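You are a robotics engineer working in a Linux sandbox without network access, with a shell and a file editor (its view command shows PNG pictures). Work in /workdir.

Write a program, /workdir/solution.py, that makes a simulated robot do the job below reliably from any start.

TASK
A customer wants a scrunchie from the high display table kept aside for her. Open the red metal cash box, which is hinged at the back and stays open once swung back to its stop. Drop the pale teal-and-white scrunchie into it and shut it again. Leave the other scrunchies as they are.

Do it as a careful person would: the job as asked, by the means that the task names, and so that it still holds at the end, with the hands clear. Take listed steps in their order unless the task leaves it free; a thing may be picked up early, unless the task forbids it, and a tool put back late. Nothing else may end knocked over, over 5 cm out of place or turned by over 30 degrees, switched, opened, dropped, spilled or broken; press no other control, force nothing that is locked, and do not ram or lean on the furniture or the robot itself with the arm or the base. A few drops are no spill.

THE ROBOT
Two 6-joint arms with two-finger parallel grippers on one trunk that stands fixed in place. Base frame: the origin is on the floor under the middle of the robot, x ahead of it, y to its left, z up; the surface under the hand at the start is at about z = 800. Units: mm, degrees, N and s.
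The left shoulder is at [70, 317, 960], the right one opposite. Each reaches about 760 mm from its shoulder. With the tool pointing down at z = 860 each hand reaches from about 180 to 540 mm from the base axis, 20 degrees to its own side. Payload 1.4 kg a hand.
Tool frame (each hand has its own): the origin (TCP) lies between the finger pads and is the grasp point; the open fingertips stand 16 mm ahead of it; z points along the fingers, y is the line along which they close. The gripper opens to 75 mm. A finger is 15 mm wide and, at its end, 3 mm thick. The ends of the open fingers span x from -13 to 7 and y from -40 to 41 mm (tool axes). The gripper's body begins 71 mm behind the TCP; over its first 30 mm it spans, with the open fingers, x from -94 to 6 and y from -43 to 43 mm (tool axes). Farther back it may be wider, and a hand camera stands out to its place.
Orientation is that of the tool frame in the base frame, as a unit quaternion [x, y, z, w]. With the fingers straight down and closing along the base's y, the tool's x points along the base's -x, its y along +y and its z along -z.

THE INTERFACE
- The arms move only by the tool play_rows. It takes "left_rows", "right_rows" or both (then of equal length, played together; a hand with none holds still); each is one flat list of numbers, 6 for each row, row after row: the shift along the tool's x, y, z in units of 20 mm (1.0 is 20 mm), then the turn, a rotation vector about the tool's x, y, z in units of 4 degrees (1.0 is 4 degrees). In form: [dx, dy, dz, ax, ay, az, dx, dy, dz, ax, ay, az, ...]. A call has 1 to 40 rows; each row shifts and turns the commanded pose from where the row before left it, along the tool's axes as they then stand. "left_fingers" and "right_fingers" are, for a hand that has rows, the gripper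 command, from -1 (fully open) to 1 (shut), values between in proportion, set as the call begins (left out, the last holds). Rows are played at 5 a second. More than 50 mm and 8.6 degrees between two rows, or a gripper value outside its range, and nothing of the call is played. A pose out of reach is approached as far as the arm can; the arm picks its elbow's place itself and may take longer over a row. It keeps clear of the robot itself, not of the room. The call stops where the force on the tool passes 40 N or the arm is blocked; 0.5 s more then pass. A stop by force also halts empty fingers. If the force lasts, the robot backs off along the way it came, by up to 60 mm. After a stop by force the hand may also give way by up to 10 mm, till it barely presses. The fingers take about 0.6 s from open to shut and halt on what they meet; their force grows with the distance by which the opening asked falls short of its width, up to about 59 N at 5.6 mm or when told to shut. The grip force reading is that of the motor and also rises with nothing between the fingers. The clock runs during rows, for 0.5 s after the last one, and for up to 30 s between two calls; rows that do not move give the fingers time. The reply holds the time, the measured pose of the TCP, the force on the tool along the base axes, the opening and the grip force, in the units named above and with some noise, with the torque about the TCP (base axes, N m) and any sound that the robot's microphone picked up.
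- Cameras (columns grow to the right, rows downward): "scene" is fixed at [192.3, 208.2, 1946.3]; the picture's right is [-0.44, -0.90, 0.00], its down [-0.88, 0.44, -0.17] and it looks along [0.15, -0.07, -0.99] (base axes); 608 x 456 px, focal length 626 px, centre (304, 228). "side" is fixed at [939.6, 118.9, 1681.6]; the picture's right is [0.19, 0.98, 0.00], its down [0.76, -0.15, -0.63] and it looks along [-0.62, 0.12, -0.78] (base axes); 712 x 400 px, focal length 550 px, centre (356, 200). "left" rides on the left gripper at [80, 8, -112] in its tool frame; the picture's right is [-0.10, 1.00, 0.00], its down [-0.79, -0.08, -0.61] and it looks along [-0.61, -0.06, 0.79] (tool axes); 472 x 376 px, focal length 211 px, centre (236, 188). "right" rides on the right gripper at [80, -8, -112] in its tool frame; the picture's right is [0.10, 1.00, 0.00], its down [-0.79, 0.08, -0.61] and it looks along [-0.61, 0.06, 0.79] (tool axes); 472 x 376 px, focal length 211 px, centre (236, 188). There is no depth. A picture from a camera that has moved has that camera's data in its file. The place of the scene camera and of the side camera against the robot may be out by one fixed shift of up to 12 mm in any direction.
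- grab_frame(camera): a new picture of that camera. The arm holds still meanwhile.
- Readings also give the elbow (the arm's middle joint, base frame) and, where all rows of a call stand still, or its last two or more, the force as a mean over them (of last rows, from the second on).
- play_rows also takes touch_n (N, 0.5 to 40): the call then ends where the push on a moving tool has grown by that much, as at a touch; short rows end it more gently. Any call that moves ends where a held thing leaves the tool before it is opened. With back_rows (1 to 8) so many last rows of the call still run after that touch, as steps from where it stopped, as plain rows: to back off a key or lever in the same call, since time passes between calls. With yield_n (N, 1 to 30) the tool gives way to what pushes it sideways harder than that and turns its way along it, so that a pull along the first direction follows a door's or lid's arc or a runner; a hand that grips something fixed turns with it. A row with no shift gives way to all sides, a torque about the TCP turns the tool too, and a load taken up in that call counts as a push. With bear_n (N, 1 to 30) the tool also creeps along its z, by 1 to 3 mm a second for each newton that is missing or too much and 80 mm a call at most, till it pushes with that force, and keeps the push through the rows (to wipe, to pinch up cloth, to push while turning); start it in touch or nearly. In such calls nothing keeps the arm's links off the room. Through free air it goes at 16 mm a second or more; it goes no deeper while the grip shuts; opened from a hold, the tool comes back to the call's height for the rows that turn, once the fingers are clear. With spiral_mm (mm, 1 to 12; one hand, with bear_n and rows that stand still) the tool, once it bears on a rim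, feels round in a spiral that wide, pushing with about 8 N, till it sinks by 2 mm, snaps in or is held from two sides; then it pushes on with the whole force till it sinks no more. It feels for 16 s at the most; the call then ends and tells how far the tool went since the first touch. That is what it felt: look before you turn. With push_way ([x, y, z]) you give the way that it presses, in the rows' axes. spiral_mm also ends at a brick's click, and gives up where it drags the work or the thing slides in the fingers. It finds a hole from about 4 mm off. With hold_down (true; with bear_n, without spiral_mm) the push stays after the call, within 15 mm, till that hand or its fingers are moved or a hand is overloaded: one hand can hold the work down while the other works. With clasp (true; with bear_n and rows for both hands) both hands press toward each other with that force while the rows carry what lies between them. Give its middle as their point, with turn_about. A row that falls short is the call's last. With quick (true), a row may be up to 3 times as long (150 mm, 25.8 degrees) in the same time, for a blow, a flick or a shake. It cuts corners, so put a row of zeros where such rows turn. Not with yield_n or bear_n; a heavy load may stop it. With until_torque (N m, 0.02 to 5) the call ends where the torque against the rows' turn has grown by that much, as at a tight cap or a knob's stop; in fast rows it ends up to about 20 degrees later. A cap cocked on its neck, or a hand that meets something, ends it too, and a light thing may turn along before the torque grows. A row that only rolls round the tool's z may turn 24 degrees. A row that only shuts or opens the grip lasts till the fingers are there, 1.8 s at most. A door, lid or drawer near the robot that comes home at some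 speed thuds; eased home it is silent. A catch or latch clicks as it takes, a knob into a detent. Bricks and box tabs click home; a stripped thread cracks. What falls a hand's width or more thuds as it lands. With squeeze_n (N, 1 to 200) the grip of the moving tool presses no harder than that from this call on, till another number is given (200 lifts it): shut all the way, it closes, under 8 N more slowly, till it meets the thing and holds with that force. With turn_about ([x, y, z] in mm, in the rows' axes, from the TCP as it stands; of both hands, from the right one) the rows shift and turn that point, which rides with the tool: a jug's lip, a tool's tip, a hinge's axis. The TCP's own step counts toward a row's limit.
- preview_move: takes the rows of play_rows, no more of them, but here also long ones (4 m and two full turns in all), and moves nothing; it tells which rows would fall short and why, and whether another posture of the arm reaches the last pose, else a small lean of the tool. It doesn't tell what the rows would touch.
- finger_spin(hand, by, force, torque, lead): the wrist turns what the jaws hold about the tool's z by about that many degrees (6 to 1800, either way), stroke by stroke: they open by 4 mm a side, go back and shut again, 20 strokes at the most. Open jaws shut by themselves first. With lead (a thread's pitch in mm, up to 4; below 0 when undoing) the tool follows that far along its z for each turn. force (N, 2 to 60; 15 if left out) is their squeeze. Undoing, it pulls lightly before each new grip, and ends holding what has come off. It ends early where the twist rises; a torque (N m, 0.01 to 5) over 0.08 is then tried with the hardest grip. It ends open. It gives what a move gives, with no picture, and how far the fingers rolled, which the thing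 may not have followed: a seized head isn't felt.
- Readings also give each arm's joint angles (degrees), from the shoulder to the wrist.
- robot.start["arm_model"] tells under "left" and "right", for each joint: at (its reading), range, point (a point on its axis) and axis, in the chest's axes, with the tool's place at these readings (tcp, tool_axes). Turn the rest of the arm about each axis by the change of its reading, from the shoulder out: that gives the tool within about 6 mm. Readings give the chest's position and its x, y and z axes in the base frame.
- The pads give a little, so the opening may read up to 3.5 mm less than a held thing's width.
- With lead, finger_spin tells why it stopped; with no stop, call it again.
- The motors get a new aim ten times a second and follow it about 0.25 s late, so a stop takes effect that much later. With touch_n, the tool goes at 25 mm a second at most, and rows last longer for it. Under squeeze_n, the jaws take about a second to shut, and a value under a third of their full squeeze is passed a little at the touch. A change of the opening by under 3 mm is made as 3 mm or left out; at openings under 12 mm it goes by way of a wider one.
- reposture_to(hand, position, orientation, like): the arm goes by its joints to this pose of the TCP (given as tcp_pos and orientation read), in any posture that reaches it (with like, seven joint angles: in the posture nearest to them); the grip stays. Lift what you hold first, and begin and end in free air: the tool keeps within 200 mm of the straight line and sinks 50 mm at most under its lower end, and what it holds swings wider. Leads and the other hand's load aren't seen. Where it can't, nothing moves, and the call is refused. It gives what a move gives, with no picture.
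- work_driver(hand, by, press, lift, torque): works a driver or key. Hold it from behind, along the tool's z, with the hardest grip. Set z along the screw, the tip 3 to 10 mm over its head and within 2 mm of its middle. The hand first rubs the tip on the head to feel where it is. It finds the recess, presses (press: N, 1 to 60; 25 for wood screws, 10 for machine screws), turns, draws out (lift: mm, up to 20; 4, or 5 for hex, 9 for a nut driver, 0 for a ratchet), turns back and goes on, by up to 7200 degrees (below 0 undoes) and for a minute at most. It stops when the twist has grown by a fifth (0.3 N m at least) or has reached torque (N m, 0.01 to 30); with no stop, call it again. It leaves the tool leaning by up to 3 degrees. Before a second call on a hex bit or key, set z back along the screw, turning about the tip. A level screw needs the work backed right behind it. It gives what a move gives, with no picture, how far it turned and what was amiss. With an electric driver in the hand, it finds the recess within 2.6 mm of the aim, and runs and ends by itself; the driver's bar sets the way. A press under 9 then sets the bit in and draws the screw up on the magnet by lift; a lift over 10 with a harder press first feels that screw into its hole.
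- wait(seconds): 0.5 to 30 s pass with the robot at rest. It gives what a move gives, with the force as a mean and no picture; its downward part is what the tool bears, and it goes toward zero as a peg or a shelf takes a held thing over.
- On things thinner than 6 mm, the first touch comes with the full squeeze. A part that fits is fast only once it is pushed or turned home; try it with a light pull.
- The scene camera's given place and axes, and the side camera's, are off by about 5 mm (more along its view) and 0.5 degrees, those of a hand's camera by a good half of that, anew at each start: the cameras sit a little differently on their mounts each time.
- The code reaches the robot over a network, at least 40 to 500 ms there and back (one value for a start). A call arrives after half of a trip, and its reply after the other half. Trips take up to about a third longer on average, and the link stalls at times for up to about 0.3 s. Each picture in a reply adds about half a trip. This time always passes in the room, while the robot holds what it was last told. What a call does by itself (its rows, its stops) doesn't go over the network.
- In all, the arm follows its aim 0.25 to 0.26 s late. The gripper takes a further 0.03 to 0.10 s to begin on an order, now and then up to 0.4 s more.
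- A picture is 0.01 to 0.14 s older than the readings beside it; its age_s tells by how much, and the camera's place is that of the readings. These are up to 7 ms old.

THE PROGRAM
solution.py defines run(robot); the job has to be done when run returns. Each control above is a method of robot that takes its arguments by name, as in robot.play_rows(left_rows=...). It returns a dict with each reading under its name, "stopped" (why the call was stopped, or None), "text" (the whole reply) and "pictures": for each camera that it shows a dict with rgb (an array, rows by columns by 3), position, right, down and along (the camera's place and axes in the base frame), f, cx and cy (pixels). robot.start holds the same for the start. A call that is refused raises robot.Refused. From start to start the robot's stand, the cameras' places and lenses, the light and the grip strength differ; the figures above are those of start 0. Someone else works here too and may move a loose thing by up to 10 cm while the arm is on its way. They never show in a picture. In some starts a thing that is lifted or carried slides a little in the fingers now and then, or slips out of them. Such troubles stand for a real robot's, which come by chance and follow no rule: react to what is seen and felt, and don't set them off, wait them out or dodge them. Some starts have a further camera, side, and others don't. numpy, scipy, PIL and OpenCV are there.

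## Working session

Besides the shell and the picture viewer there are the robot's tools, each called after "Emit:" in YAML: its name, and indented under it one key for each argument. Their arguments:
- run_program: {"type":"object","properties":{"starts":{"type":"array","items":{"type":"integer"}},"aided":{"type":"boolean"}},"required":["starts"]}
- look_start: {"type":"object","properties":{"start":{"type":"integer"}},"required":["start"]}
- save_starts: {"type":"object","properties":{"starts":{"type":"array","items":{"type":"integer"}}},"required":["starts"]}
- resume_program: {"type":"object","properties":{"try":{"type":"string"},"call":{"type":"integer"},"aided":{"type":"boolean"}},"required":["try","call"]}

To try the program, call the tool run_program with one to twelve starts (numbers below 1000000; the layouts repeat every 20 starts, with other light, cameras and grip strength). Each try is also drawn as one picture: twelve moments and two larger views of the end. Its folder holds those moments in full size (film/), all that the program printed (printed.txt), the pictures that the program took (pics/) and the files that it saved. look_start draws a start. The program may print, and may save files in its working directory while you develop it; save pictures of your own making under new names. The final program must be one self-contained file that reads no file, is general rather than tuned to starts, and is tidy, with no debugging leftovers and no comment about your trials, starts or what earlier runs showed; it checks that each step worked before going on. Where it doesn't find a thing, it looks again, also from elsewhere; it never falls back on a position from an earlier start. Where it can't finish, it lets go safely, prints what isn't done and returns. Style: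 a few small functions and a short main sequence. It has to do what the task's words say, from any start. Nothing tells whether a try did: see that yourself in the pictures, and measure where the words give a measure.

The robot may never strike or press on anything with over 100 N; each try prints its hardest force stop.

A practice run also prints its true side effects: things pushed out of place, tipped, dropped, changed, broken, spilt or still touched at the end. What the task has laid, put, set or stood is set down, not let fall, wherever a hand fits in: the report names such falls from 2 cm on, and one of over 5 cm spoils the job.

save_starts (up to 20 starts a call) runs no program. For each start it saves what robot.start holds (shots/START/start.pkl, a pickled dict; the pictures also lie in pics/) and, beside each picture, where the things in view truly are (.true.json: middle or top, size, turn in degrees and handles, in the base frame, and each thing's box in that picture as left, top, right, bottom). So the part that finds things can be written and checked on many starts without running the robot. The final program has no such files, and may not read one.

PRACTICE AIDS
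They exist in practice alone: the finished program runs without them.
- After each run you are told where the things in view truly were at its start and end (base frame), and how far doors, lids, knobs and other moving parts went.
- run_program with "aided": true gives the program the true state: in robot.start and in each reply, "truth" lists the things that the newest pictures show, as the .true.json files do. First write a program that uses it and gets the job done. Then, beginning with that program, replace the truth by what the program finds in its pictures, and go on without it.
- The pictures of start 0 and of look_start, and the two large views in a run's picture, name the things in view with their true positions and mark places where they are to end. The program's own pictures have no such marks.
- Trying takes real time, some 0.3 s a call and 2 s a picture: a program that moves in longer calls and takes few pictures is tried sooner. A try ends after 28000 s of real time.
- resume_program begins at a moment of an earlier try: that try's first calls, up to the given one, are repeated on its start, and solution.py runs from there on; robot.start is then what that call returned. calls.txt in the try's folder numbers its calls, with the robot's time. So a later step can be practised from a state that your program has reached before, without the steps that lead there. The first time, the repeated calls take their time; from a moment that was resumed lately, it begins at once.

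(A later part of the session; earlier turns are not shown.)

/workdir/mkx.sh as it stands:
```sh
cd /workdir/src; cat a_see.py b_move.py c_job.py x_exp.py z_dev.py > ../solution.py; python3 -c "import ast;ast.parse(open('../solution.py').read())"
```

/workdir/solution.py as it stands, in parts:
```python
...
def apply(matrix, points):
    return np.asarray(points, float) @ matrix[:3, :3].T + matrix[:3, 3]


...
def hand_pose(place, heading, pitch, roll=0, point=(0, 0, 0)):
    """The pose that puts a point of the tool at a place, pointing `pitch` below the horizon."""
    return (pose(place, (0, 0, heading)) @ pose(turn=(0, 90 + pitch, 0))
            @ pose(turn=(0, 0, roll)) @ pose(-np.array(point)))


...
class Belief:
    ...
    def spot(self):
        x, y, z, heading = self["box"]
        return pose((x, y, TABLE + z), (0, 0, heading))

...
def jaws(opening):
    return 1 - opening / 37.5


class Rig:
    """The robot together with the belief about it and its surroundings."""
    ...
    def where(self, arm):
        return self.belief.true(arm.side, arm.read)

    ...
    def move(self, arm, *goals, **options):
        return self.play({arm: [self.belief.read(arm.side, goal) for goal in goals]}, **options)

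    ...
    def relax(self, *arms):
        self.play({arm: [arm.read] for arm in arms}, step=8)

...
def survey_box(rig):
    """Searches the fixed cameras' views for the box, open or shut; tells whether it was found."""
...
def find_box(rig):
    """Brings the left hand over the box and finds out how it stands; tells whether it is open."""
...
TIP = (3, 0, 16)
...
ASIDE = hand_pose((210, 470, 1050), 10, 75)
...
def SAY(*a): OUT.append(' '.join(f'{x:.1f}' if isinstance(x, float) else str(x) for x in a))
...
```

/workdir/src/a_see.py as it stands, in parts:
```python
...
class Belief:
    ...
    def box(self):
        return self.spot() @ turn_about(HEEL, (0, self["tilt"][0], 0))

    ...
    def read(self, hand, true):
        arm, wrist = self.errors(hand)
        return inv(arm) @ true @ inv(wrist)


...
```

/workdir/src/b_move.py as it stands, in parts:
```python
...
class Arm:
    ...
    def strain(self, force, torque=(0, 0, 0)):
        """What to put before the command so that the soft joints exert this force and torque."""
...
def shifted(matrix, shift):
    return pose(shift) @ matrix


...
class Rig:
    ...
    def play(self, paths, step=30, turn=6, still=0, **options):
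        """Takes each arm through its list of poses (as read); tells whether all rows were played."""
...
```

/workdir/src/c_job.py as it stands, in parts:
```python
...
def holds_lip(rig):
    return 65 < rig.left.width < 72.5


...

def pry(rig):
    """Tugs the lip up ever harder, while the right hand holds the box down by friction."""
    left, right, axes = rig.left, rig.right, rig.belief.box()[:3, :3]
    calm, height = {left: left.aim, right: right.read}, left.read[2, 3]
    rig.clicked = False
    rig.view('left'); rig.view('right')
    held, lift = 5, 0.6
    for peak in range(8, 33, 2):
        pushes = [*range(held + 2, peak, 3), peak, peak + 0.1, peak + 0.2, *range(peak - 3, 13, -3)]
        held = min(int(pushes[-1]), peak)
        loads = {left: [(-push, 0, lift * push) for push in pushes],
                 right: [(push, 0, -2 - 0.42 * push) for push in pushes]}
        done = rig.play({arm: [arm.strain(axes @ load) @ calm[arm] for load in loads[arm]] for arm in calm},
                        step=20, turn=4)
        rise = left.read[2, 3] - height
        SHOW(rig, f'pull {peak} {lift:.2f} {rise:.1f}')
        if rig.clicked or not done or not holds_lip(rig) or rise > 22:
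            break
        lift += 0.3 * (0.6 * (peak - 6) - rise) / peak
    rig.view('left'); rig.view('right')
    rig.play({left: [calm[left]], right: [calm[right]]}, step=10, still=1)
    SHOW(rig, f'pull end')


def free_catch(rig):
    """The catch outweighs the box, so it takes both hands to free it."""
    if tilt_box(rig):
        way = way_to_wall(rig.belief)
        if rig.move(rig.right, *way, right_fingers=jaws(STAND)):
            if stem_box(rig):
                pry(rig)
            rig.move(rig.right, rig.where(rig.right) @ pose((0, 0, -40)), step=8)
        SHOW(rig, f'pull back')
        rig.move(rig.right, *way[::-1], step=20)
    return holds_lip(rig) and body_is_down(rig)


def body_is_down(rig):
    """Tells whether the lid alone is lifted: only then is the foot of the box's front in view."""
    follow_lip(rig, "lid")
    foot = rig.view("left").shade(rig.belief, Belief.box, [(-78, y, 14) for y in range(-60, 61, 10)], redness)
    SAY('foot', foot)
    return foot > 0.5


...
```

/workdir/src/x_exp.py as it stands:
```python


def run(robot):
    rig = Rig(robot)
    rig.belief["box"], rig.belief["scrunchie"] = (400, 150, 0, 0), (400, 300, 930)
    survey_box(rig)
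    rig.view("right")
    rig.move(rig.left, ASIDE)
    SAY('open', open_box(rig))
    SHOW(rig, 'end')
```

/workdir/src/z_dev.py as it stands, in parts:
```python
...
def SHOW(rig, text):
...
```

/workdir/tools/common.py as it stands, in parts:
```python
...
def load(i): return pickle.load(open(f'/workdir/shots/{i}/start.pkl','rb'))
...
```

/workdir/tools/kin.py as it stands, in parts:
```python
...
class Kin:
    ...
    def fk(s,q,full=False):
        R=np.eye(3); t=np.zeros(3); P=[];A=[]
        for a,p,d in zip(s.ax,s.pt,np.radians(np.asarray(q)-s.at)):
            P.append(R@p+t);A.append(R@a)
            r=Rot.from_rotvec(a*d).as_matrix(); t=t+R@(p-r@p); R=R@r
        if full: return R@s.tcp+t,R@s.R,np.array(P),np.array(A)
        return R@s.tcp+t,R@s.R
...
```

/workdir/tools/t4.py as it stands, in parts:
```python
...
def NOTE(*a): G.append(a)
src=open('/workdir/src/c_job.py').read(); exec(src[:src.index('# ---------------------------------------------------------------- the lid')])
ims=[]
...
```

Emit:
run_program:
  starts: [1]
  aided: true

```text
start 1: the program crashed; ended at 148 s after 84 calls; force stops 0; side effects: float box tipped; float box was pushed out of place; picture: runs/037_start1/film.png
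truly, at the start (base frame, mm): scrunchie middle [497.0, 473.0, 971.0], turned -10.0 degrees; cash box middle [457.0, 243.0, 826.0], turned -79.0 degrees; shoe riser middle [515.0, -407.0, 828.0], turned 100.0 degrees; sneaker middle [516.0, -412.0, 904.0], turned 94.0 degrees; zip pouch middle [503.0, -165.0, 857.0], turned 100.0 degrees; sneaker middle [656.0, -400.0, 848.0], turned 92.0 degrees; scrunchie middle [458.0, 502.0, 943.0], turned -110.0 degrees; scrunchie middle [489.0, 601.0, 943.0], turned -160.0 degrees; sweater on a hanger middle [156.0, 942.0, 941.0], turned 86.0 degrees; sweater on a hanger middle [111.0, 945.0, 941.0], turned 86.0 degrees; quilted handbag middle [484.0, 25.0, 880.0], turned 100.0 degrees; sweater on a hanger middle [65.0, 949.0, 941.0], turned 86.0 degrees; visor middle [689.0, -121.0, 836.0], turned 96.0 degrees; woven shoulder bag middle [436.0, 11.0, 1072.0], turned 100.0 degrees; pedestal tray middle [521.0, 534.0, 873.0], turned 100.0 degrees; scrunchie middle [526.0, 563.0, 971.0], turned -60.0 degrees
truly, at the end (base frame, mm): scrunchie middle [497.0, 473.0, 971.0], turned -10.0 degrees; cash box middle [543.0, 271.0, 880.0], turned -76.0 degrees; scrunchie middle [458.0, 502.0, 943.0], turned -110.0 degrees; scrunchie middle [489.0, 601.0, 943.0], turned -160.0 degrees; zip pouch middle [503.0, -165.0, 857.0], turned 100.0 degrees; scrunchie middle [526.0, 563.0, 971.0], turned -60.0 degrees; sneaker middle [516.0, -412.0, 904.0], turned 94.0 degrees; shoe riser middle [515.0, -407.0, 828.0], turned 100.0 degrees; pedestal tray middle [521.0, 534.0, 873.0], turned 100.0 degrees; woven shoulder bag middle [436.0, 11.0, 1072.0], turned 100.0 degrees; scrunchie middle [558.0, 469.0, 943.0], turned 100.0 degrees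; scrunchie middle [585.0, 565.0, 943.0], turned 150.0 degrees; quilted handbag middle [484.0, 25.0, 880.0], turned 100.0 degrees
truly, parts that move: cash box lid turns from 0 (shut) to 105 (open) degrees: -0 at the start, -0 to 0.1 on the way, 0 at the end
Traceback (most recent call last):
  File "solution.py", line 978, in run
    try: plain_run(Spy(robot))
         ~~~~~~~~~^^^^^^^^^^^^
  File "solution.py", line 931, in run
    SAY('open', open_box(rig))
                ~~~~~~~~^^^^^
  File "solution.py", line 771, in open_box
    return find_box(rig)
  File "solution.py", line 522, in find_box
    raise Unfinished("the cash box was not found")
<run_path>.Unfinished: the cash box was not found
```

```bash
cd /workdir && grep -v '  fit' runs/037_start1/out.txt | cut -c1-250 | head -50
```

```text
servo [ 4.1 -1.8  0.7] [0. 0. 0.]
servo [ 0.8 -0.9 -0.5] [ 2.8 -0.6  0.4]
pinch 69.8 [-87.1   1.4  53.1]
tilt [ 6.1 -0.3 -1.4]  l [-92.   0.  48.] F[-1.6  1.9 -6.7] w69.8 box [-2.3  0.4  4.8] 0.0 3 lid 0.1
stem0  l [-92.    0.   48.1] F[-2.1  1.8 -4.9] w69.8 M[-1 -1  0] h1p54 r [-141.   -36.1   59. ] F[-0.7 -2.1  1.3] w40.9 M[0 0 1] h22p22 box [-5.2  0.9  3.6] 0.0 3 lid 0.1
servo [-0.7 -0.6 -4.3] [0. 0. 0.]
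servo [1.3 1.5 2.2] [-0.6 -0.5 -2.7]
stem1  l [-92.    0.   48.1] F[-1.5  0.9 -5.6] w69.8 M[-1 -1  0] h1p54 r [-101.1  -17.8   33.5] F[-3.8 -3.3  1.9] w40.9 M[0 0 0] h17p22 box [-5.2  1.   3.6] 0.0 3 lid 0.1
stem2  l [-92.1  -0.1  48. ] F[-1.8  0.9 -6.2] w69.8 M[ 0 -1  1] h1p54 r [-79.   -8.1  25.1] F[-3.1 -3.6  1.8] w40.9 M[ 1  0 -1] h18p22 box [-6.1  1.2  3.6] 0.0 3 lid 0.1
stem3  l [-92.2  -0.1  48. ] F[-1.3  0.9 -5.2] w69.8 M[-1  0  0] h1p54 r [-77.2  -9.6  24. ] F[-8.1 -3.9  6.1] w40.9 M[1 0 0] h17p22 box [-6.1  1.2  3.6] 0.0 3 lid 0.1
pull 8 0.60 1.4  l [-96.3  -0.7  49. ] F[ 5.3  0.3 -6.9] w69.8 M[-1  0  0] h1p55 r [-75.9 -10.7  23.9] F[-8.2  1.8  4.7] w40.6 M[ 0  0 -2] h17p22 box [-8.2  1.6  4.4] 0.0 3 lid 0.1
pull 10 0.59 1.4  l [-97.9  -0.3  48.8] F[ 6.3 -0.9 -7. ] w69.8 M[0 0 0] h1p56 r [-75.6 -11.1  23.4] F[-10.8  -0.4   7.4] w40.3 M[ 0  0 -1] h17p22 box [-8.2  1.6  4.4] 0.0 3 lid 0.1
pull 12 0.62 2.1  l [-98.4  -0.2  49.5] F[ 7.9 -0.9 -6.4] w69.8 M[0 2 0] h1p56 r [-75.4 -11.2  23. ] F[-12.5  -1.    7.5] w40.0 M[0 0 0] h17p22 box [-9.2  1.8  5.4] 0.0 4 lid 0.1
pull 14 0.66 2.6  l [-98.5  -0.3  50. ] F[13.1 -1.7 -7.3] w69.8 M[-1  2  0] h1p56 r [-74.9 -11.6  23. ] F[-14.6  -1.1   9. ] w40.0 M[ 1 -1  0] h17p22 box [-9.4  0.8  5.4] 0.0 4 lid 0.1
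pull 16 0.71 4.4  l [-98.7  -0.3  51.8] F[13.7 -0.4 -8.2] w69.8 M[0 1 0] h1p56 r [-74.6 -12.   22.7] F[-16.3  -1.3   8.7] w39.7 M[ 1 -1  1] h16p22 box [-9.3  1.8  6.4] 0.0 5 lid 0.1
pull 18 0.74 5.9  l [-98.1  -0.   53.4] F[ 8.9  0.6 -7.9] w69.8 M[-1  2  0] h1p55 r [-74.9 -11.5  22.7] F[-16.6  -4.1   8.9] w39.7 M[ 1 -1  1] h17p22 box [-9.3  1.8  6.4] 0.0 5 lid 0.1
pull 20 0.76 7.9  l [-97.6  -0.3  55.5] F[ 8.2  0.2 -7.6] w69.8 M[-1  0  0] h1p55 r [-75.2 -11.2  22.9] F[-15.1  -2.4   8.8] w40.0 M[ 1 -1  0] h17p22 box [-9.4  1.8  8.4] 0.0 6 lid 0.1
pull 22 0.77 9.1  l [-97.9  -0.1  56.6] F[ 9.3 -0.  -7.2] w69.8 M[1 2 1] h1p55 r [-74.7 -11.8  22.6] F[-16.9  -2.2   8.5] w39.7 M[ 1 -1  1] h17p22 box [-10.4   2.    8.3] 0.0 6 lid 0.1
pull 24 0.77 10.6  l [-97.4   0.1  58.2] F[11.8 -2.8 -5.5] w69.8 M[1 1 2] h1p55 r [-75.  -11.6  22.9] F[-13.4  -0.7   7.6] w39.7 M[ 1 -1  2] h17p22 box [-10.3   2.9   9.3] 1.0 7 lid 0.1
pull 26 0.78 11.9  l [-97.2   0.9  59.5] F[ 9.4 -0.6 -5.2] w69.8 M[0 0 1] h2p54 r [-75.2 -11.2  23.2] F[-12.2   0.3   8.2] w40.0 M[0 0 1] h17p22 box [-9.9  4.9  9.3] 2.0 7 lid 0.1
pull 28 0.78 11.7  l [-97.7   2.2  59.3] F[ 7.8  0.5 -6. ] w69.8 M[-2  0  2] h2p54 r [-74.7 -11.9  22.8] F[-15.4  -0.9   8.7] w39.7 M[ 1 -2  1] h17p22 box [-10.5   7.1   9.3] 2.0 7 lid 0.1
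pull 30 0.79 12.2  l [-97.7   2.6  59.8] F[ 6.8  1.7 -4.5] w69.8 M[-3 -1  1] h2p54 r [-74.8 -11.6  22.9] F[-17.1  -4.6   8.8] w40.0 M[ 1 -1  2] h17p22 box [-10.3   8.   10.3] 2.0 7 lid 0.1
pull 32 0.81 11.9  l [-98.    4.4  59.5] F[ 3.9  1.7 -6. ] w69.8 M[-3  0  2] h2p54 r [-75.  -11.5  22.9] F[-16.6  -4.3   9.7] w40.0 M[1 0 1] h17p22 box [-10.9  10.2  10.3] 3.0 7 lid 0.1
pull end  l [-96.2   3.8  49.8] F[-1.9  1.4 -2.9] w69.8 M[-6 -1  1] h3p55 r [-78.5  -7.7  25.3] F[-2.9 -3.9  0.9] w40.9 M[ 0 -1  0] h17p22 box [-8.6  9.8  4.4] 2.0 3 lid 0.0
pull back  l [-96.3   3.8  49.6] F[-2.6  1.7 -2. ] w69.8 M[-3 -1  2] h3p55 r [-110.5  -17.5   35.7] F[ 2.6  2.  -1.3] w40.9 M[0 0 0] h17p22 box [-8.6  9.8  4.4] 2.0 3 lid 0.1
foot 1.0
slide [ 6.6 -4.3] [ 6.6 -7.4]  l [-92.1   0.   61.1] F[-1.9  0.8 -2.5] w69.8 box [-7.9 10.1  5. ] 2.0 3 lid 0.1
slide [ 7. -5.] [ 7.  -6.9]  l [-92.3   0.   55.2] F[-4.5  2.4 -4.2] w69.8 box [-7.9 10.9  2. ] 1.0 1 lid 0.1
slide [ 2.2 -0.5] [ 2.2 -0.1]  l [-92.4   0.   52.4] F[-4.8  4.  -4.5] w69.8 box [-1.8  6.5  1. ] -1.0 0 lid 0.0
  ! 50 left hand would fall short: row 1 (row 1: joint 4 at its end (1 is at the shoulder); short by 52.0 m
  ! 51 left hand would fall short: row 1 (row 1: joint 4 at its end (1 is at the shoulder); short by 36.0 m
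  ! 52 left hand would fall short: row 1 (row 1: joint 4 at its end (1 is at the shoulder); short by 18.0 m
  ! 54 left hand would fall short: row 1 (row 1: joint 4 at its end (1 is at the shoulder); short by 80.0 m
  ! 55 left hand would fall short: row 1 (row 1: joint 4 at its end (1 is at the shoulder); short by 65.0 m
  ! 56 left hand would fall short: row 1 (row 1: joint 4 at its end (1 is at the shoulder); short by 48.0 m
  ! 57 left hand would fall short: row 1 (row 1: the arm can't take that pose from this posture; short by 3
  ! 58 left hand would fall short: row 1 (row 1: joint 4 at its end (1 is at the shoulder); short by 9.0 mm
swing 64 52  l [100.8   1.5 176. ] F[ 4.4 -1.  -4.3] w69.8 box [90.3  9.4 58. ] -1.0 78 lid 0.0
```

View /workdir/runs/037_start1/film.png

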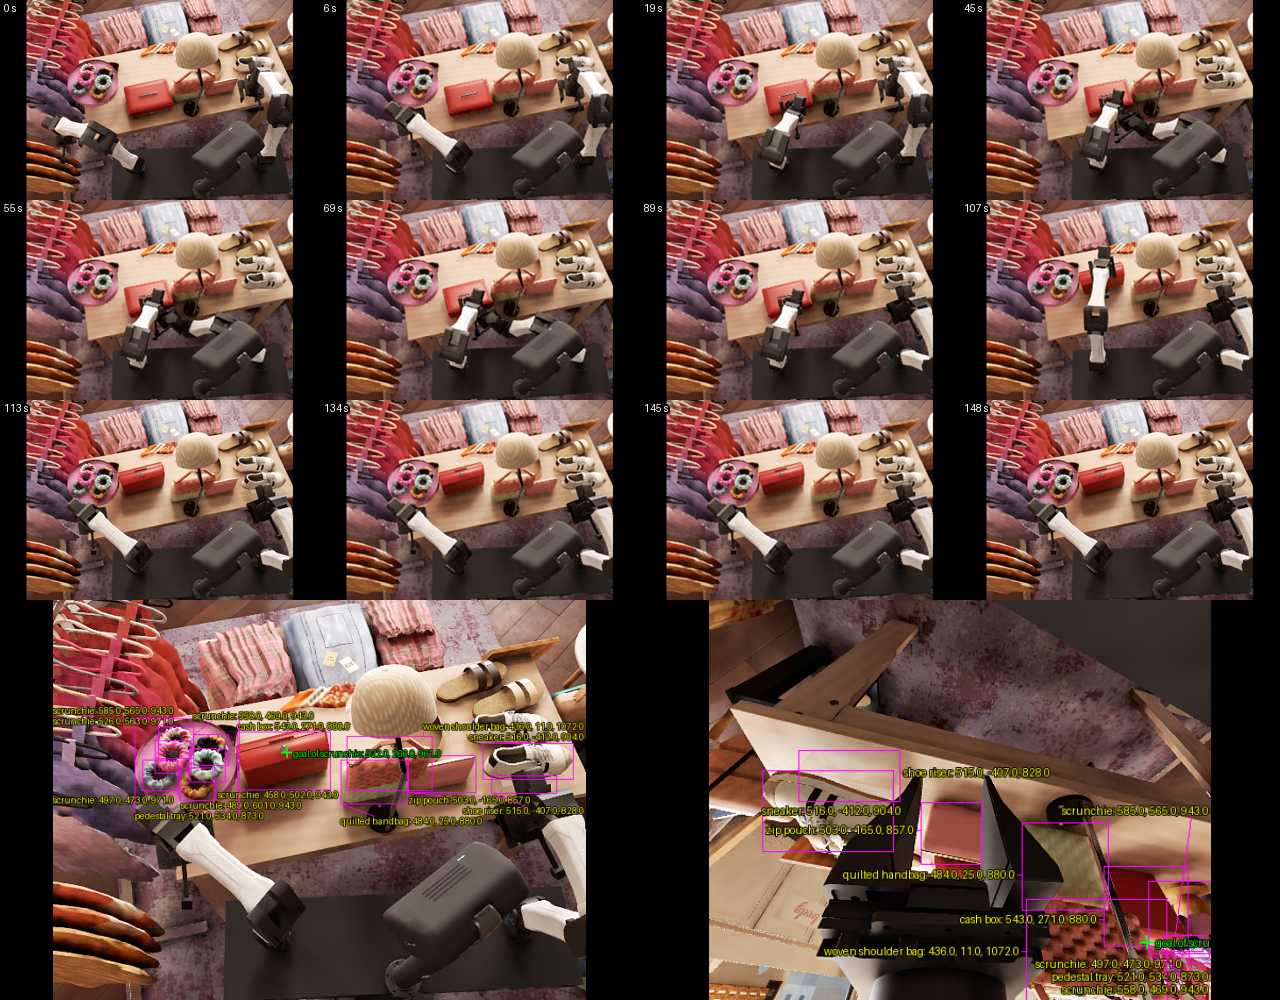

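```bash
cd /workdir && python3 - <<'E'
s=open('src/c_job.py').read()
a=s.index('def pry('); b=s.index('def free_catch(')
s=s[:a]+'''def pry(rig):
    """Pulls the lip up ever harder, while the right hand holds the box down by friction."""
    left, right, axes = rig.left, rig.right, rig.belief.box()[:3, :3]
    calm, start = {left: left.aim, right: right.read}, left.read
    rig.clicked = False
    lift = 7
    for pull in range(8, 33, 2):
        moved = (left.read - start)[:3, 3] @ axes
        lift += 1.0 + 0.3 * (0.6 * (pull - 8) - moved[2])
        push = min(pull - 3, 26)
        loads = {left: (-pull, 0, lift), right: (push, 0.1 * push, -2 - 0.3 * push)}
        anchors = {left: shifted(start, axes @ (moved * (1, 0, 1))), right: calm[right]}
        done = rig.play({arm: [arm.strain(axes @ loads[arm]) @ anchors[arm]] for arm in calm}, step=10, turn=2, still=1)
        SHOW(rig, f'pull {pull} {lift:.1f} {norm((right.aim - right.read)[:3, 3]):.0f}')
        if rig.clicked or not done or not holds_lip(rig) or left.read[2, 3] - start[2, 3] > 22:
            break
    rig.play({left: [calm[left]], right: [calm[right]]}, step=10, still=1)
    SHOW(rig, f'pull end')


'''+s[b:]
s=s.replace("    return holds_lip(rig) and body_is_down(rig)","    return holds_lip(rig) and rig.clicked and body_is_down(rig)")
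open('src/c_job.py','w').write(s)
E
sh mkx.sh
```

```text
(no output)
```

Emit:
run_program:
  starts: [1]
  aided: true

```text
start 1: the program ran to its end; ended at 85 s after 47 calls; force stops 0; side effects: none; picture: runs/038_start1/film.png
truly, at the start (base frame, mm): scrunchie middle [497.0, 473.0, 971.0], turned -10.0 degrees; cash box middle [457.0, 243.0, 826.0], turned -79.0 degrees; shoe riser middle [515.0, -407.0, 828.0], turned 100.0 degrees; sneaker middle [516.0, -412.0, 904.0], turned 94.0 degrees; zip pouch middle [503.0, -165.0, 857.0], turned 100.0 degrees; sneaker middle [656.0, -400.0, 848.0], turned 92.0 degrees; scrunchie middle [458.0, 502.0, 943.0], turned -110.0 degrees; scrunchie middle [489.0, 601.0, 943.0], turned -160.0 degrees; sweater on a hanger middle [156.0, 942.0, 941.0], turned 86.0 degrees; sweater on a hanger middle [111.0, 945.0, 941.0], turned 86.0 degrees; quilted handbag middle [484.0, 25.0, 880.0], turned 100.0 degrees; sweater on a hanger middle [65.0, 949.0, 941.0], turned 86.0 degrees; visor middle [689.0, -121.0, 836.0], turned 96.0 degrees; woven shoulder bag middle [436.0, 11.0, 1072.0], turned 100.0 degrees; pedestal tray middle [521.0, 534.0, 873.0], turned 100.0 degrees; scrunchie middle [526.0, 563.0, 971.0], turned -60.0 degrees
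truly, at the end (base frame, mm): scrunchie middle [497.0, 473.0, 971.0], turned -10.0 degrees; cash box middle [444.0, 265.0, 827.0], turned -66.0 degrees; cash box lid middle [442.0, 265.0, 876.0], turned to -0.0 degrees (shut 0.0, open 105.0); woven shoulder bag middle [436.0, 11.0, 1072.0], turned 100.0 degrees; quilted handbag middle [484.0, 25.0, 880.0], turned 100.0 degrees; scrunchie middle [458.0, 502.0, 943.0], turned -110.0 degrees; scrunchie middle [558.0, 469.0, 943.0], turned 100.0 degrees; zip pouch middle [503.0, -165.0, 857.0], turned 100.0 degrees; sneaker middle [516.0, -412.0, 904.0], turned 94.0 degrees; pedestal tray middle [521.0, 534.0, 873.0], turned 100.0 degrees; trucker cap middle [485.0, 47.0, 1292.0], turned 110.0 degrees; shoe riser middle [515.0, -407.0, 828.0], turned 100.0 degrees; scrunchie middle [526.0, 563.0, 971.0], turned -60.0 degrees; scrunchie middle [489.0, 601.0, 943.0], turned -160.0 degrees; scrunchie middle [585.0, 565.0, 943.0], turned 150.0 degrees; sunglasses middle [633.0, 490.0, 826.0], turned 82.0 degrees
truly, parts that move: cash box lid turns from 0 (shut) to 105 (open) degrees: -0 at the start, -0 to 0.1 on the way, -0 at the end
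```

```bash
cd /workdir && grep -v '  fit' runs/038_start1/out.txt | cut -c1-250 | sed -n '9,40p'
```

```text
stem3  l [-92.5   0.1  48.1] F[-0.5  0.1 -5.8] w69.8 M[ 0 -2  1] h1p55 r [-75.4 -12.1  22.3] F[-6.3 -2.4  4.6] w40.9 M[0 1 0] h17p22 box [-6.2  1.1  4.6] 0.0 4 lid 0.1
pull 8 8.0 30  l [-96.8  -0.6  47.8] F[ 7.5 -1.3 -5.1] w69.8 M[-1  1  0] h1p56 r [-75.2 -12.5  22.2] F[-6.6 -1.9  3.6] w40.3 M[ 1 -1  0] h17p22 box [-8.2  1.5  4.4] 0.0 4 lid 0.1
pull 10 9.4 35  l [-99.6  -0.1  48.7] F[11.1 -0.7 -7.8] w69.8 M[1 2 0] h1p56 r [-75.1 -12.5  21.8] F[-9.7 -2.5  5.1] w40.0 M[ 0 -1 -1] h16p22 box [-10.2   1.9   5.3] 0.0 4 lid 0.1
pull 12 10.9 42  l [-100.    -0.2   50.9] F[12.1 -0.6 -7.9] w69.8 M[0 3 0] h1p56 r [-74.8 -12.5  22.1] F[-8.1 -0.5  3.2] w40.0 M[ 0 -2  1] h17p22 box [-10.3   1.9   6.3] 0.0 5 lid 0.1
pull 14 12.1 49  l [-99.7  -0.   54. ] F[15.9 -1.5 -9. ] w69.8 M[2 3 0] h1p55 r [-74.2 -13.1  21.8] F[-11.8  -2.9   5.3] w40.0 M[ 1 -2  0] h16p22 box [-11.4   2.1   8.2] 0.0 6 lid 0.1
pull 16 12.8 56  l [-100.2    0.2   55. ] F[ 16.8  -1.  -10.5] w69.8 M[1 2 0] h1p55 r [-73.9 -13.5  21.6] F[-14.2  -1.9   5.7] w39.7 M[ 0 -2  1] h16p22 box [-11.4   2.1   8.2] 1.0 7 lid 0.1
pull 18 13.5 63  l [-100.5    0.8   56.1] F[ 16.6  -1.6 -11.3] w69.8 M[1 3 1] h1p55 r [-73.7 -13.7  21.3] F[-15.1  -5.    5.4] w39.7 M[ 1 -3  1] h16p22 box [-11.1   4.    9.2] 1.0 7 lid 0.1
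pull 20 14.3 70  l [-101.     2.6   57.6] F[ 19.6  -0.  -11.1] w69.8 M[-1  2  2] h2p55 r [-73.  -14.3  21.5] F[-15.5  -1.5   6.8] w39.4 M[ 1 -3  1] h16p22 box [-12.6   7.4  10.1] 2.0 8 lid 0.0
pull 22 14.9 77  l [-101.8    4.    58.6] F[ 23.   -1.1 -12.7] w69.8 M[-1  3  4] h3p55 r [-72.5 -14.6  21.4] F[-17.7  -2.    6.9] w39.4 M[ 1 -3  0] h16p22 box [-13.2   9.5  10.1] 3.0 8 lid 0.1
pull 24 15.6 84  l [-103.3    6.7   62.2] F[ 22.2   2.4 -11.4] w69.8 M[-1  2  5] h4p55 r [-71.9 -14.8  21.3] F[-18.2   2.3   5.7] w39.4 M[ 1 -4 -1] h16p22 box [-13.6  14.6  15.1] 4.0 8 lid 0.1
  ! 34 stopped in row 3 (left hand): the held thing left the tool; the commanded pose is now the measured o
pull 26 15.5 0  l [-146.3   14.3   58.7] F[-2.6  2.3 -1.7] w0.0 M[-1  0 -1] h6p63 r [-68.5 -18.1  24.5] F[-2.8 -3.5  1.1] w40.9 M[1 0 0] h16p21 box [-8.7 24.1  0.4] 13.0 0 lid -0.0
pull end  l [-91.3  -0.4  56.9] F[-4.3  0.8 -0.7] w0.0 M[ 0 -1  0] h1p54 r [-71.3 -15.8  24. ] F[-2.5 -2.1  0.6] w40.9 M[0 0 0] h16p21 box [-8.7 24.1  0.4] 13.0 0 lid -0.0
pull back  l [-91.3  -0.4  56.9] F[-2.8  1.6 -0.2] w0.0 M[ 0 -1  0] h1p54 r [-103.   -26.8   32.2] F[ 3.9  4.5 -3.8] w40.9 M[0 0 1] h15p21 box [-8.7 24.1  0.4] 13.0 0 lid -0.0
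open False
end  l [-80.5   1.7 191.9] F[-3.8  2.8 -2.7] w75.0 box [-2.5 25.4  0.9] 13.0 0 lid -0.0
```

```bash
cd /workdir && ls runs/035_start0 runs/031_start1 | head -30; for r in 029_start1 030_start1 031_start1 032_start1 034_start1 035_start0; do echo == $r; wc -l runs/$r/out.txt; grep -v '  fit' runs/$r/out.txt | cut -c1-170 | head -4; done; ls -t tools | head -20
```

```text
runs/031_start1:
calls.txt
film
film.png
fit000.jpg
fit001.jpg
log.pkl
out.txt
pics
printed.txt
solution.py

runs/035_start0:
calls.txt
film
film.png
fit000.jpg
fit001.jpg
fit002.jpg
log.pkl
out.txt
pics
printed.txt
solution.py
== 029_start1
16 runs/029_start1/out.txt
servo [ 6.4 -1.9  0.9] [0. 0. 0.]
probe 22 [-98.   25.3  24.1] [-12.9   1.1   8.7] [14.  2.  1.] -80.0
servo [ 6.2 -2.   0.5] [0. 0. 0.]
servo [ 6.1 -0.1  0.7] [ 4.2 -0.5  0.3]
== 030_start1
15 runs/030_start1/out.txt
servo [ 1.8 -2.  -0.3] [0. 0. 0.]
servo [ 1.1 -0.6 -0. ] [ 1.4 -1.1 -0.2]
probe 22 [-78.8  27.2  22.5] [-5.1  1.7  1.5] [1. 0. 1.] -79.0
servo [ 2.7 -1.6 -1.8] [0. 0. 0.]
== 031_start1
37 runs/031_start1/out.txt
f 5 3 [ -8.3 -12.7 -29.8] 5.7 [-0.8 -3.9  4.8] [-125.1  -21.9   -4.2]
  ! 7 right hand OOR: row 5 (row 5: the arm would meet the robot's body; short by 5.0 mm and 1.0 degrees)
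f 5 6 [-17.  -28.8 -55.7] 11.4 [-1.8 -4.2  6.6] [-125.3  -22.1   -4.7]
  ! 10 right hand OOR: row 7 (row 7: the arm would meet the robot's body; short by 8.0 mm and 0.0 degrees)
== 032_start1
17 runs/032_start1/out.txt
f 5 6 [-21.7   3.7 -37.7] 8.3 [1.1 0.9 5.6] [45.2 -0.8 76.9]
f 5 12 [-46.2   7.8 -68.5] 15.9 [ 0.   0.1 10.5] [44.1  0.  74.8]
  ! 11 stopped in row 6 (left hand): the arm was blocked (hand on something outside); the commanded pose is
f 5 18 [ -80.1   12.2 -106.8] 27.1 [0.7 0.1 0.7] [49.3  0.8 84.9]
== 034_start1
28 runs/034_start1/out.txt
servo [ 3.1 -1.   0.1] [0. 0. 0.]
pinch 69.8 [-87.6   1.1  50.5]
tilt [ 8.3 -0.3  1.4]  l [-91.9   0.   47.9] F[-2.1  1.7 -8.4] w69.8 box [ 0.3  1.2 17.5] 0.0 13 lid 0.1
stem0  l [-91.9   0.   47.9] F[-1.2  0.9 -7.5] w69.8 M[0 0 0] h1p52 r [-143.   -40.6   44.8] F[1.2 2.1 1.6] w0.0 M[ 0  1 -1] h22p16 box [-0.9  0.4 17.3] 0.0 13 lid 0.1
== 035_start0
55 runs/035_start0/out.txt
f 90 0 0 [-0.1 -0.4 22.3] -0.02 [-33.8  15.2  80.5]
f 90 0 3 [-1.5 -1.6 21.9] -0.07 [-33.3  15.9  80.5]
f 90 0 6 [-0.2 -5.9 22. ] -0.27 [-34.   17.2  79.9]
f 90 0 9 [-1.1 -7.6 21.2] -0.36 [-35.   18.3  79.5]
u10.py
u9.py
u8.py
u7.py
u1.py
u6.py
front.py
boss.py
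u5.py
u4.py
u3.py
u2.py
guard.py
p19.py
p20.py
p18.py
p17.py
p16.py
coll.py
p15.py
```

```bash
cd /workdir && tac runs/035_start0/solution.py | sed -n '/development hooks/,/^def run/p' | tac | head -50; cut -c1-90 runs/035_start0/out.txt
```

```text
def run(robot):
    rig = Rig(robot)
    rig.belief["box"], rig.belief["scrunchie"] = (400, 150, 0, 0), (400, 300, 930)
    survey_box(rig)
    rig.move(rig.left, ASIDE)
    find_box(rig)
    arm = rig.left; B = rig.belief.spot(); R = B[:3, :3]
    for pitch, roll in ((90, 0), (104, 0), (70, 0), (70, 90)):
        def goal(z): return B @ hand_pose((-35, 15, 81 + z), 0, pitch, roll, TIP)
        rig.move(arm, goal(50), goal(15), left_fingers=1); rig.move(arm, goal(-2), step=5, still=1)
        calm = arm.aim
        for f in (0, 3, 6, 9, 12, 15, 18, 0, -6, -9, -12, -15, -18):
            ok = rig.play({arm: [arm.strain(R @ (0, f, -22)) @ calm]}, step=6, turn=2, still=3)
            F = np.array(rig.reply.get('left_mean force', arm.force)) @ R
            SAY('f', pitch, roll, f, F, f'{F[1] / F[2]:.2f}', apply(inv(B) @ rig.where(arm), TIP))
            if not ok: break
        rig.relax(arm)
        rig.move(arm, goal(50), step=10)


# ---- development hooks
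  fit0 box scene 0.85 [1.8 1.6] sh 0.95 tilt -0.0 lid 0.1/None err [15.1  2.9  0.   0.2]
  fit1 box side 0.84 [1.8] sh 0.96 tilt 0.0 lid 0.4/None err [ 7.9  4.3 -0.4  0.1]
  fit2 box left 0.44 [1.1 0.6] sh 0.68 tilt 0.0 lid -0.0/-0.0 err [ 2.6 -0.1 -0.2 -0.2]
f 90 0 0 [-0.1 -0.4 22.3] -0.02 [-33.8  15.2  80.5]
f 90 0 3 [-1.5 -1.6 21.9] -0.07 [-33.3  15.9  80.5]
f 90 0 6 [-0.2 -5.9 22. ] -0.27 [-34.   17.2  79.9]
f 90 0 9 [-1.1 -7.6 21.2] -0.36 [-35.   18.3  79.5]
f 90 0 12 [ -0.8 -10.3  21.8] -0.47 [-36.4  19.7  79.4]
f 90 0 15 [ -2.  -12.1  20.9] -0.58 [-36.3  21.2  79.2]
f 90 0 18 [ -1.  -13.8  21.3] -0.65 [-36.4  25.   79.4]
f 90 0 0 [-0.6  0.9 22.1] 0.04 [-33.3  18.4  80.5]
f 90 0 -6 [ 0.7  6.1 22.8] 0.27 [-34.4  15.4  80.6]
f 90 0 -9 [ 1.5  7.9 23. ] 0.34 [-34.3  14.7  80.7]
f 90 0 -12 [ 1.4 10.  23.4] 0.43 [-34.3  14.   80.9]
f 90 0 -15 [-0.7 13.8 22. ] 0.63 [-34.   12.1  81.1]
f 90 0 -18 [-1.  14.1 21.7] 0.65 [-33.1  -2.3  81.2]
f 104 0 0 [-4.4  1.4 22.1] 0.06 [-32.3  14.6  83.2]
f 104 0 3 [-0.2 -3.1 23.7] -0.13 [-32.3  15.4  83. ]
f 104 0 6 [-1.6 -4.6 23. ] -0.20 [-32.3  16.5  83.1]
f 104 0 9 [ 0.9 -9.1 23.4] -0.39 [-32.7  17.3  82.8]
f 104 0 12 [ -1.9 -11.   23.2] -0.47 [-32.6  18.4  82.5]
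f 104 0 15 [  0.5 -14.1  23.1] -0.61 [-33.6  19.9  82. ]
f 104 0 18 [  1.5 -14.5  23. ] -0.63 [-33.2  26.4  82.1]
f 104 0 0 [-0.5  1.5 23.6] 0.06 [-32.3  19.7  82.9]
f 104 0 -6 [-2.   8.3 23.5] 0.36 [-32.7  17.3  83.1]
f 104 0 -9 [ 2.7  8.4 24.2] 0.35 [-32.7  16.4  83.5]
f 104 0 -12 [-0.1 12.1 23.9] 0.51 [-32.8  16.   83.2]
f 104 0 -15 [ 0.9 13.9 23.4] 0.59 [-33.   14.5  83.4]
f 104 0 -18 [-1.4 15.9 22.9] 0.69 [-31.7   4.1  83.9]
f 70 0 0 [-0.9  0.7 21.4] 0.03 [-37.5  16.2  79.8]
f 70 0 3 [-1.1 -2.4 21.9] -0.11 [-39.4  19.5  78.5]
f 70 0 6 [-0.6 -4.2 21.3] -0.20 [-39.8  20.6  78.2]
f 70 0 9 [-1.  -8.4 21.2] -0.40 [-39.4  21.5  78.2]
f 70 0 12 [ -1.3 -10.4  20.7] -0.50 [-39.8  22.3  77.2]
f 70 0 15 [ -0.8 -12.9  20.6] -0.62 [-39.9  23.2  77.3]
f 70 0 18 [  0.9 -13.4  21. ] -0.64 [-40.1  31.1  76. ]
f 70 0 0 [-0.6  1.9 22.4] 0.08 [-37.6  22.3  80.2]
f 70 0 -6 [-1.4  8.2 21.5] 0.38 [-37.6  20.7  80.5]
f 70 0 -9 [-0.1  9.4 22.8] 0.41 [-37.4  19.9  80.9]
f 70 0 -12 [-1.3 13.3 22.9] 0.58 [-37.4  18.9  80.7]
f 70 0 -15 [-1.7 15.2 22.4] 0.68 [-37.5  16.3  81. ]
f 70 0 -18 [-1.3 13.1 21.4] 0.62 [-38.2 -11.1  81.9]
f 70 90 0 [-0.5  1.2 21. ] 0.06 [-39.   14.   78.6]
f 70 90 3 [-0.5 -1.8 20.2] -0.09 [-39.9  17.8  77.4]
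f 70 90 6 [ 0.2 -4.6 20.6] -0.22 [-40.3  18.9  77.1]
f 70 90 9 [-0.1 -8.3 20.8] -0.40 [-40.3  19.9  76.9]
f 70 90 12 [  0.2 -10.1  20.6] -0.49 [-39.9  21.1  77.3]
f 70 90 15 [ -1.7 -11.   18.8] -0.59 [-39.8  23.3  76.3]
f 70 90 18 [ -1.  -12.8  20.1] -0.64 [-47.   45.8  78.3]
f 70 90 0 [-2.7  3.4 21.2] 0.16 [-46.4  40.   78.8]
f 70 90 -6 [-2.4 10.  21.1] 0.47 [-46.2  38.7  78.9]
f 70 90 -9 [-2.7 12.7 21. ] 0.60 [-46.6  37.9  78.8]
f 70 90 -12 [-2.1 13.2 21.9] 0.60 [-45.4  32.9  78.8]
f 70 90 -15 [-4.  13.7 22.5] 0.61 [-44.4  16.   78.9]
f 70 90 -18 [-4.6 14.2 22.1] 0.64 [-43.3  -3.5  78.6]
```

```bash
cd /workdir && python3 - <<'E'
import pickle,numpy as np
L=pickle.load(open('runs/035_start0/log.pkl','rb'))
last=None
for i,r in enumerate(L):
    for t in r.get('truth',[]):
        if t['name']=='cash box':
            v=(tuple(t['centre']),t['yaw'])
            if v!=last: print(i,v)
            last=v
print([t for t in L[-1]['truth'] if 'cash' in t['name']])
print(L[-1].keys()); print(L[-1]['text'])
E
ls runs/038_start1/pics | tail -5; ls runs/038_start1/film
```

```text
0 ((386.0, 172.0, 826.0), -79.0)
8 ((386.0, 172.0, 827.0), -79.0)
54 ((387.0, 171.0, 827.0), -79.0)
65 ((386.0, 172.0, 827.0), -79.0)
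70 ((387.0, 171.0, 827.0), -79.0)
[{'name': 'cash box', 'centre': [387.0, 171.0, 827.0], 'size': [250.0, 168.0, 53.0], 'yaw': -79.0, 'tilt': 0, 'foot_top_z': [800.0, 853.0]}, {'name': 'cash box lid', 'centre': [384.0, 171.0, 876.0], 'handles': [[301.0, 154.0, 861.0]], 'moves': 'turns', 'axis': [-0.19, 0.98, 0.0], 'pivot': [471.0, 188.0, 855.0], 'now': -0.0, 'shut_open': [0.0, 105.0]}]
dict_keys(['stopped', 'text', 'time', 'left_tcp_pos', 'left_orientation', 'left_ft_force', 'left_moment', 'left_width', 'left_finger_force', 'left_joint angles', 'left_elbow', 'right_tcp_pos', 'right_orientation', 'right_ft_force', 'right_moment', 'right_width', 'right_finger_force', 'right_joint angles', 'right_elbow', "left joints allow a turn about the tool's z of", 'chest position', 'chest axes', 'truth', 'pictures'])
time: 158.1
left_tcp_pos: [343.2, 174.5, 941.6]
left_orientation: [0.647, 0.746, 0.135, 0.086]
left_ft_force: [2.0, -2.6, -1.7]
left_moment: [-0.08, -0.02, 0.07]
left_width: 0.0
left_finger_force: 42.4
left_joint angles: [37.5, 4.7, 0.0, 111.2, 53.1, 104.8, -45.7]
left_elbow: [92.9, 275.2, 1223.0]
right_tcp_pos: [306.1, -299.9, 884.2]
right_orientation: [0.0, 1.0, 0.004, 0.001]
right_ft_force: [0.1, 0.3, 0.1]
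right_moment: [0.0, 0.0, 0.01]
right_width: 74.9
right_finger_force: 0.1
right_joint angles: [-0.3, 7.9, 0.0, 118.3, 53.6, 89.5, -0.2]
right_elbow: [117.0, -299.9, 1220.9]
left joints allow a turn about the tool's z of: [70.0, -170.0]
chest position: [0.1, 0.1, 959.9]
chest axes: [[1.0, 0.0, 0.0], [0.0, 1.0, 0.0], [0.0, 0.0, 1.0]]
055_scene.png
056_side.json
056_side.png
059_left.json
059_left.png
00_0s.png
01_0s.png
02_12s.png
03_18s.png
04_23s.png
05_42s.png
06_48s.png
07_60s.png
08_68s.png
09_75s.png
10_85s.png
11_85s.png
```

```bash
cd /workdir/tools && cat kin.py && cat > fr.py <<'E'
from coll import *
import pickle,glob
np.set_printoptions(precision=2,suppress=True,linewidth=200)
def tau(k,r,h):
    q=np.delete(np.array(r[h+'_joint angles']),2); p,R,P,A=k.fk(q,True)
    F=np.array(r.get(h+'_mean force',r[h+'_ft_force'])); M=np.array(r[h+'_moment'])
    J=np.array([np.r_[np.cross(A[j],p-P[j])/1000,A[j]] for j in range(6)])
    return q,-J@np.r_[F,M],J
if __name__=='__main__':
  for run in ('038_start1','037_start1','036_start1','023_start3','035_start0'):
    L=[r for r in pickle.load(open(f'../runs/{run}/log.pkl','rb')) if 'left_joint angles' in r]
    for h in('left','right'):
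        k=Kin(L[0],h); X=[[] for _ in range(6)]
        for a,b in zip(L,L[1:]):
            if np.linalg.norm(b[h+'_ft_force'])>8 or (h=='left' and 60<b['left_width']<73): continue
            q0=tau(k,a,h)[0]; q,t,_=tau(k,b,h)
            for j in range(6):
                if abs(q[j]-q0[j])>1: X[j].append((np.sign(q[j]-q0[j]),t[j]))
        if not all(X): continue
        print(run,h,[f"{np.mean([s*t for s,t in x]):.2f}±{np.std([s*t for s,t in x]):.2f}" for x in X])
E
python3 fr.py
```

```text
import numpy as np
from scipy.spatial.transform import Rotation as Rot
from scipy.optimize import least_squares
class Kin:
    def __init__(s,start,hand='left'):
        m=start['arm_model'][hand]; s.idx=[0,1,3,4,5,6]
        s.at=np.array(m['at'])[s.idx]; s.rng=np.array(m['range'])[s.idx]
        s.pt=np.array(m['point'])[s.idx]+start['chest position']; s.ax=np.array(m['axis'])[s.idx]
        s.ax/=np.linalg.norm(s.ax,axis=1)[:,None]
        s.tcp=np.array(m['tcp'])+start['chest position']; s.R=Rot.from_matrix(np.array(m['tool_axes']).T).as_matrix()
    def fk(s,q,full=False):
        R=np.eye(3); t=np.zeros(3); P=[];A=[]
        for a,p,d in zip(s.ax,s.pt,np.radians(np.asarray(q)-s.at)):
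            P.append(R@p+t);A.append(R@a)
            r=Rot.from_rotvec(a*d).as_matrix(); t=t+R@(p-r@p); R=R@r
        if full: return R@s.tcp+t,R@s.R,np.array(P),np.array(A)
        return R@s.tcp+t,R@s.R
    def ik(s,p,R,q0=None):
        q0=s.at if q0 is None else q0
        def res(q):
            a,b=s.fk(q); return np.r_[a-p,200*Rot.from_matrix(b@R.T).as_rotvec()]
        r=least_squares(res,np.clip(q0,s.rng[:,0]+1e-3,s.rng[:,1]-1e-3),bounds=(s.rng[:,0],s.rng[:,1]))
        return r.x,np.linalg.norm(r.fun)
def tool(yaw,pitch,roll):
    """yaw: heading, pitch: below horizontal (90 = down), roll about tool z"""
    R0=np.array([[-1,0,0],[0,1,0],[0,0,-1.]])
    return Rot.from_euler('z',yaw,degrees=True).as_matrix()@Rot.from_euler('y',pitch-90,degrees=True).as_matrix()@R0@Rot.from_euler('z',roll,degrees=True).as_matrix()
038_start1 left ['0.12±0.12', '-0.15±0.46', '1.03±1.13', '0.19±0.87', '-0.01±0.15', '0.06±0.08']
038_start1 right ['0.12±0.18', '0.70±0.39', '0.38±0.30', '-0.21±0.25', '-0.01±0.25', '0.07±0.07']
037_start1 left ['0.14±0.18', '-0.22±0.50', '0.77±1.18', '0.45±0.84', '-0.07±0.17', '0.09±0.09']
037_start1 right ['0.18±0.19', '0.52±0.10', '0.69±0.58', '-0.23±0.19', '-0.04±0.18', '0.04±0.08']
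036_start1 left ['0.04±0.16', '-0.19±0.39', '0.84±1.05', '0.18±0.80', '0.03±0.12', '0.05±0.08']
036_start1 right ['0.17±0.09', '0.45±0.51', '0.43±0.60', '-0.05±0.33', '-0.08±0.17', '0.03±0.04']
023_start3 left ['0.14±0.17', '0.07±0.81', '1.08±0.86', '-0.24±0.85', '-0.08±0.13', '0.04±0.09']
023_start3 right ['0.24±0.44', '0.25±0.50', '0.99±0.59', '-0.05±0.39', '-0.17±0.18', '0.04±0.12']
035_start0 left ['0.00±0.32', '0.28±0.54', '0.27±0.75', '0.06±0.38', '0.11±0.17', '0.02±0.06']
```

```bash
cd /workdir && grep -n -A6 'def at_wall' runs/024_start1/solution.py runs/025_start1/solution.py | cut -c1-190 | grep -v '"""' | head -20; cat > src/x_fric.py <<'E'


def run(robot):
    rig = Rig(robot)
    rig.belief["box"], rig.belief["scrunchie"] = (400, 150, 0, 0), (400, 300, 930)
    survey_box(rig)
    rig.move(rig.left, ASIDE)
    find_box(rig)
    arm = rig.left; B = rig.belief.spot(); R = B[:3, :3]
    for pitch, roll, w, N in ((60, 90, 41, 20), (60, 90, 0, 20), (60, 0, 0, 20), (77, 90, 0, 10), (90, 0, 0, 10), (90, 0, 0, 0)):
        def goal(z): return B @ hand_pose((-35, 15, 81 + z), 0, pitch, roll, (3, -w / 2 * (roll > 0), 16))
        rig.move(arm, goal(50), goal(15), left_fingers=jaws(w)); rig.move(arm, goal(-2 if N else 8), step=5, still=1)
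        calm = arm.aim
        rig.play({arm: [arm.strain(R @ (0, 0, -N)) @ calm]}, step=6, turn=2, still=1)
        for way in ((0, 1, 0), (0, -1, 0)):
            before = apply(inv(B) @ rig.where(arm), TIP)
            for f in np.arange(2, 22, 1.5):
                ok = rig.play({arm: [arm.strain(R @ (np.multiply(way, f) - (0, 0, N))) @ calm]}, step=6, turn=2, still=2)
                F = np.array(rig.reply.get('left_mean force', arm.force)) @ R
                now = apply(inv(B) @ rig.where(arm), TIP)
                if not ok or (now - before) @ way > 14: break
            SAY('f', pitch, roll, w, N, way, f, F, f'{F @ way / F[2]:.2f}', now)
        rig.relax(arm)
        rig.move(arm, goal(50), step=10)
E
cp src/x_fric.py src/x_exp.py; sh mkx.sh
```

```text
(no output)
```

Emit:
run_program:
  starts: [0]
  aided: true

```text
start 0: the program ran to its end; ended at 216 s after 121 calls; force stops 0; side effects: none; picture: runs/039_start0/film.png
truly, at the start (base frame, mm): scrunchie middle [426.0, 403.0, 971.0], turned -10.0 degrees; cash box middle [386.0, 172.0, 826.0], turned -79.0 degrees; zip pouch middle [432.0, -236.0, 857.0], turned 100.0 degrees; shoe riser middle [444.0, -478.0, 828.0], turned 100.0 degrees; sneaker middle [445.0, -483.0, 904.0], turned 94.0 degrees; scrunchie middle [387.0, 432.0, 943.0], turned -110.0 degrees; scrunchie middle [418.0, 531.0, 943.0], turned -160.0 degrees; quilted handbag middle [414.0, -46.0, 880.0], turned 100.0 degrees; woven shoulder bag middle [365.0, -59.0, 1072.0], turned 100.0 degrees; pedestal tray middle [451.0, 463.0, 873.0], turned 100.0 degrees; scrunchie middle [456.0, 492.0, 971.0], turned -60.0 degrees; visor middle [618.0, -192.0, 836.0], turned 96.0 degrees; sneaker middle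 [585.0, -471.0, 848.0], turned 92.0 degrees; sweater on a hanger middle [85.0, 871.0, 941.0], turned 86.0 degrees; sweater on a hanger middle [40.0, 875.0, 941.0], turned 86.0 degrees; scrunchie middle [488.0, 398.0, 943.0], turned 100.0 degrees
truly, at the end (base frame, mm): scrunchie middle [426.0, 403.0, 971.0], turned -10.0 degrees; cash box middle [386.0, 172.0, 827.0], turned -79.0 degrees; cash box lid middle [384.0, 172.0, 876.0], turned to -0.0 degrees (shut 0.0, open 105.0); zip pouch middle [432.0, -236.0, 857.0], turned 100.0 degrees; shoe riser middle [444.0, -478.0, 828.0], turned 100.0 degrees; sneaker middle [445.0, -483.0, 904.0], turned 94.0 degrees; quilted handbag middle [414.0, -46.0, 880.0], turned 100.0 degrees; scrunchie middle [387.0, 432.0, 943.0], turned -110.0 degrees; woven shoulder bag middle [366.0, -62.0, 1072.0], turned 100.0 degrees; scrunchie middle [488.0, 398.0, 943.0], turned 100.0 degrees; pedestal tray middle [451.0, 463.0, 873.0], turned 100.0 degrees; visor middle [618.0, -192.0, 836.0], turned 96.0 degrees; scrunchie middle [456.0, 492.0, 971.0], turned -60.0 degrees; sneaker middle [585.0, -471.0, 848.0], turned 92.0 degrees; scrunchie middle [514.0, 495.0, 943.0], turned 150.0 degrees; scrunchie middle [418.0, 531.0, 943.0], turned -160.0 degrees
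truly, parts that move: cash box lid turns from 0 (shut) to 105 (open) degrees: -0 at the start, -0 to -0 on the way, -0 at the end
```

```bash
cd /workdir && grep -v '  fit' runs/039_start0/out.txt | cut -c1-250 
```

```text
f 60 90 41 20 (0, 1, 0) 17.0 [  0.5 -12.4  19.9] -0.62 [-23.2  31.5  85.9]
f 60 90 41 20 (0, -1, 0) 14.0 [-1.2 13.4 19.9] -0.67 [-21.8  16.2  89.2]
f 60 90 0 20 (0, 1, 0) 15.5 [ -0.6 -11.1  18.7] -0.59 [-41.4  33.5  76.5]
f 60 90 0 20 (0, -1, 0) 14.0 [-3.2 12.9 20.1] -0.64 [-38.8  11.6  78.7]
f 60 0 0 20 (0, 1, 0) 17.0 [  0.3 -12.3  18.8] -0.65 [-40.   31.3  75.2]
f 60 0 0 20 (0, -1, 0) 14.0 [-1.8 13.4 20.4] -0.66 [-37.5  15.   80.6]
f 77 90 0 10 (0, 1, 0) 9.5 [-0.  -7.   9.8] -0.72 [-38.6  28.9  80.4]
f 77 90 0 10 (0, -1, 0) 9.5 [-2.1  8.6 11.2] -0.77 [-37.9  10.7  79.9]
f 90 0 0 10 (0, 1, 0) 11.0 [-0.1 -7.3 11.1] -0.66 [-33.2  28.9  81.4]
f 90 0 0 10 (0, -1, 0) 8.0 [ 0.3  6.6 11.4] -0.58 [-32.7  12.4  81.7]
f 90 0 0 0 (0, 1, 0) 3.5 [-1.6  0.2  0.1] 1.68 [-38.7  30.3  90.3]
f 90 0 0 0 (0, -1, 0) 2.0 [-2.8  2.3 -1.2] 1.88 [-34.6   8.6  90.4]
```

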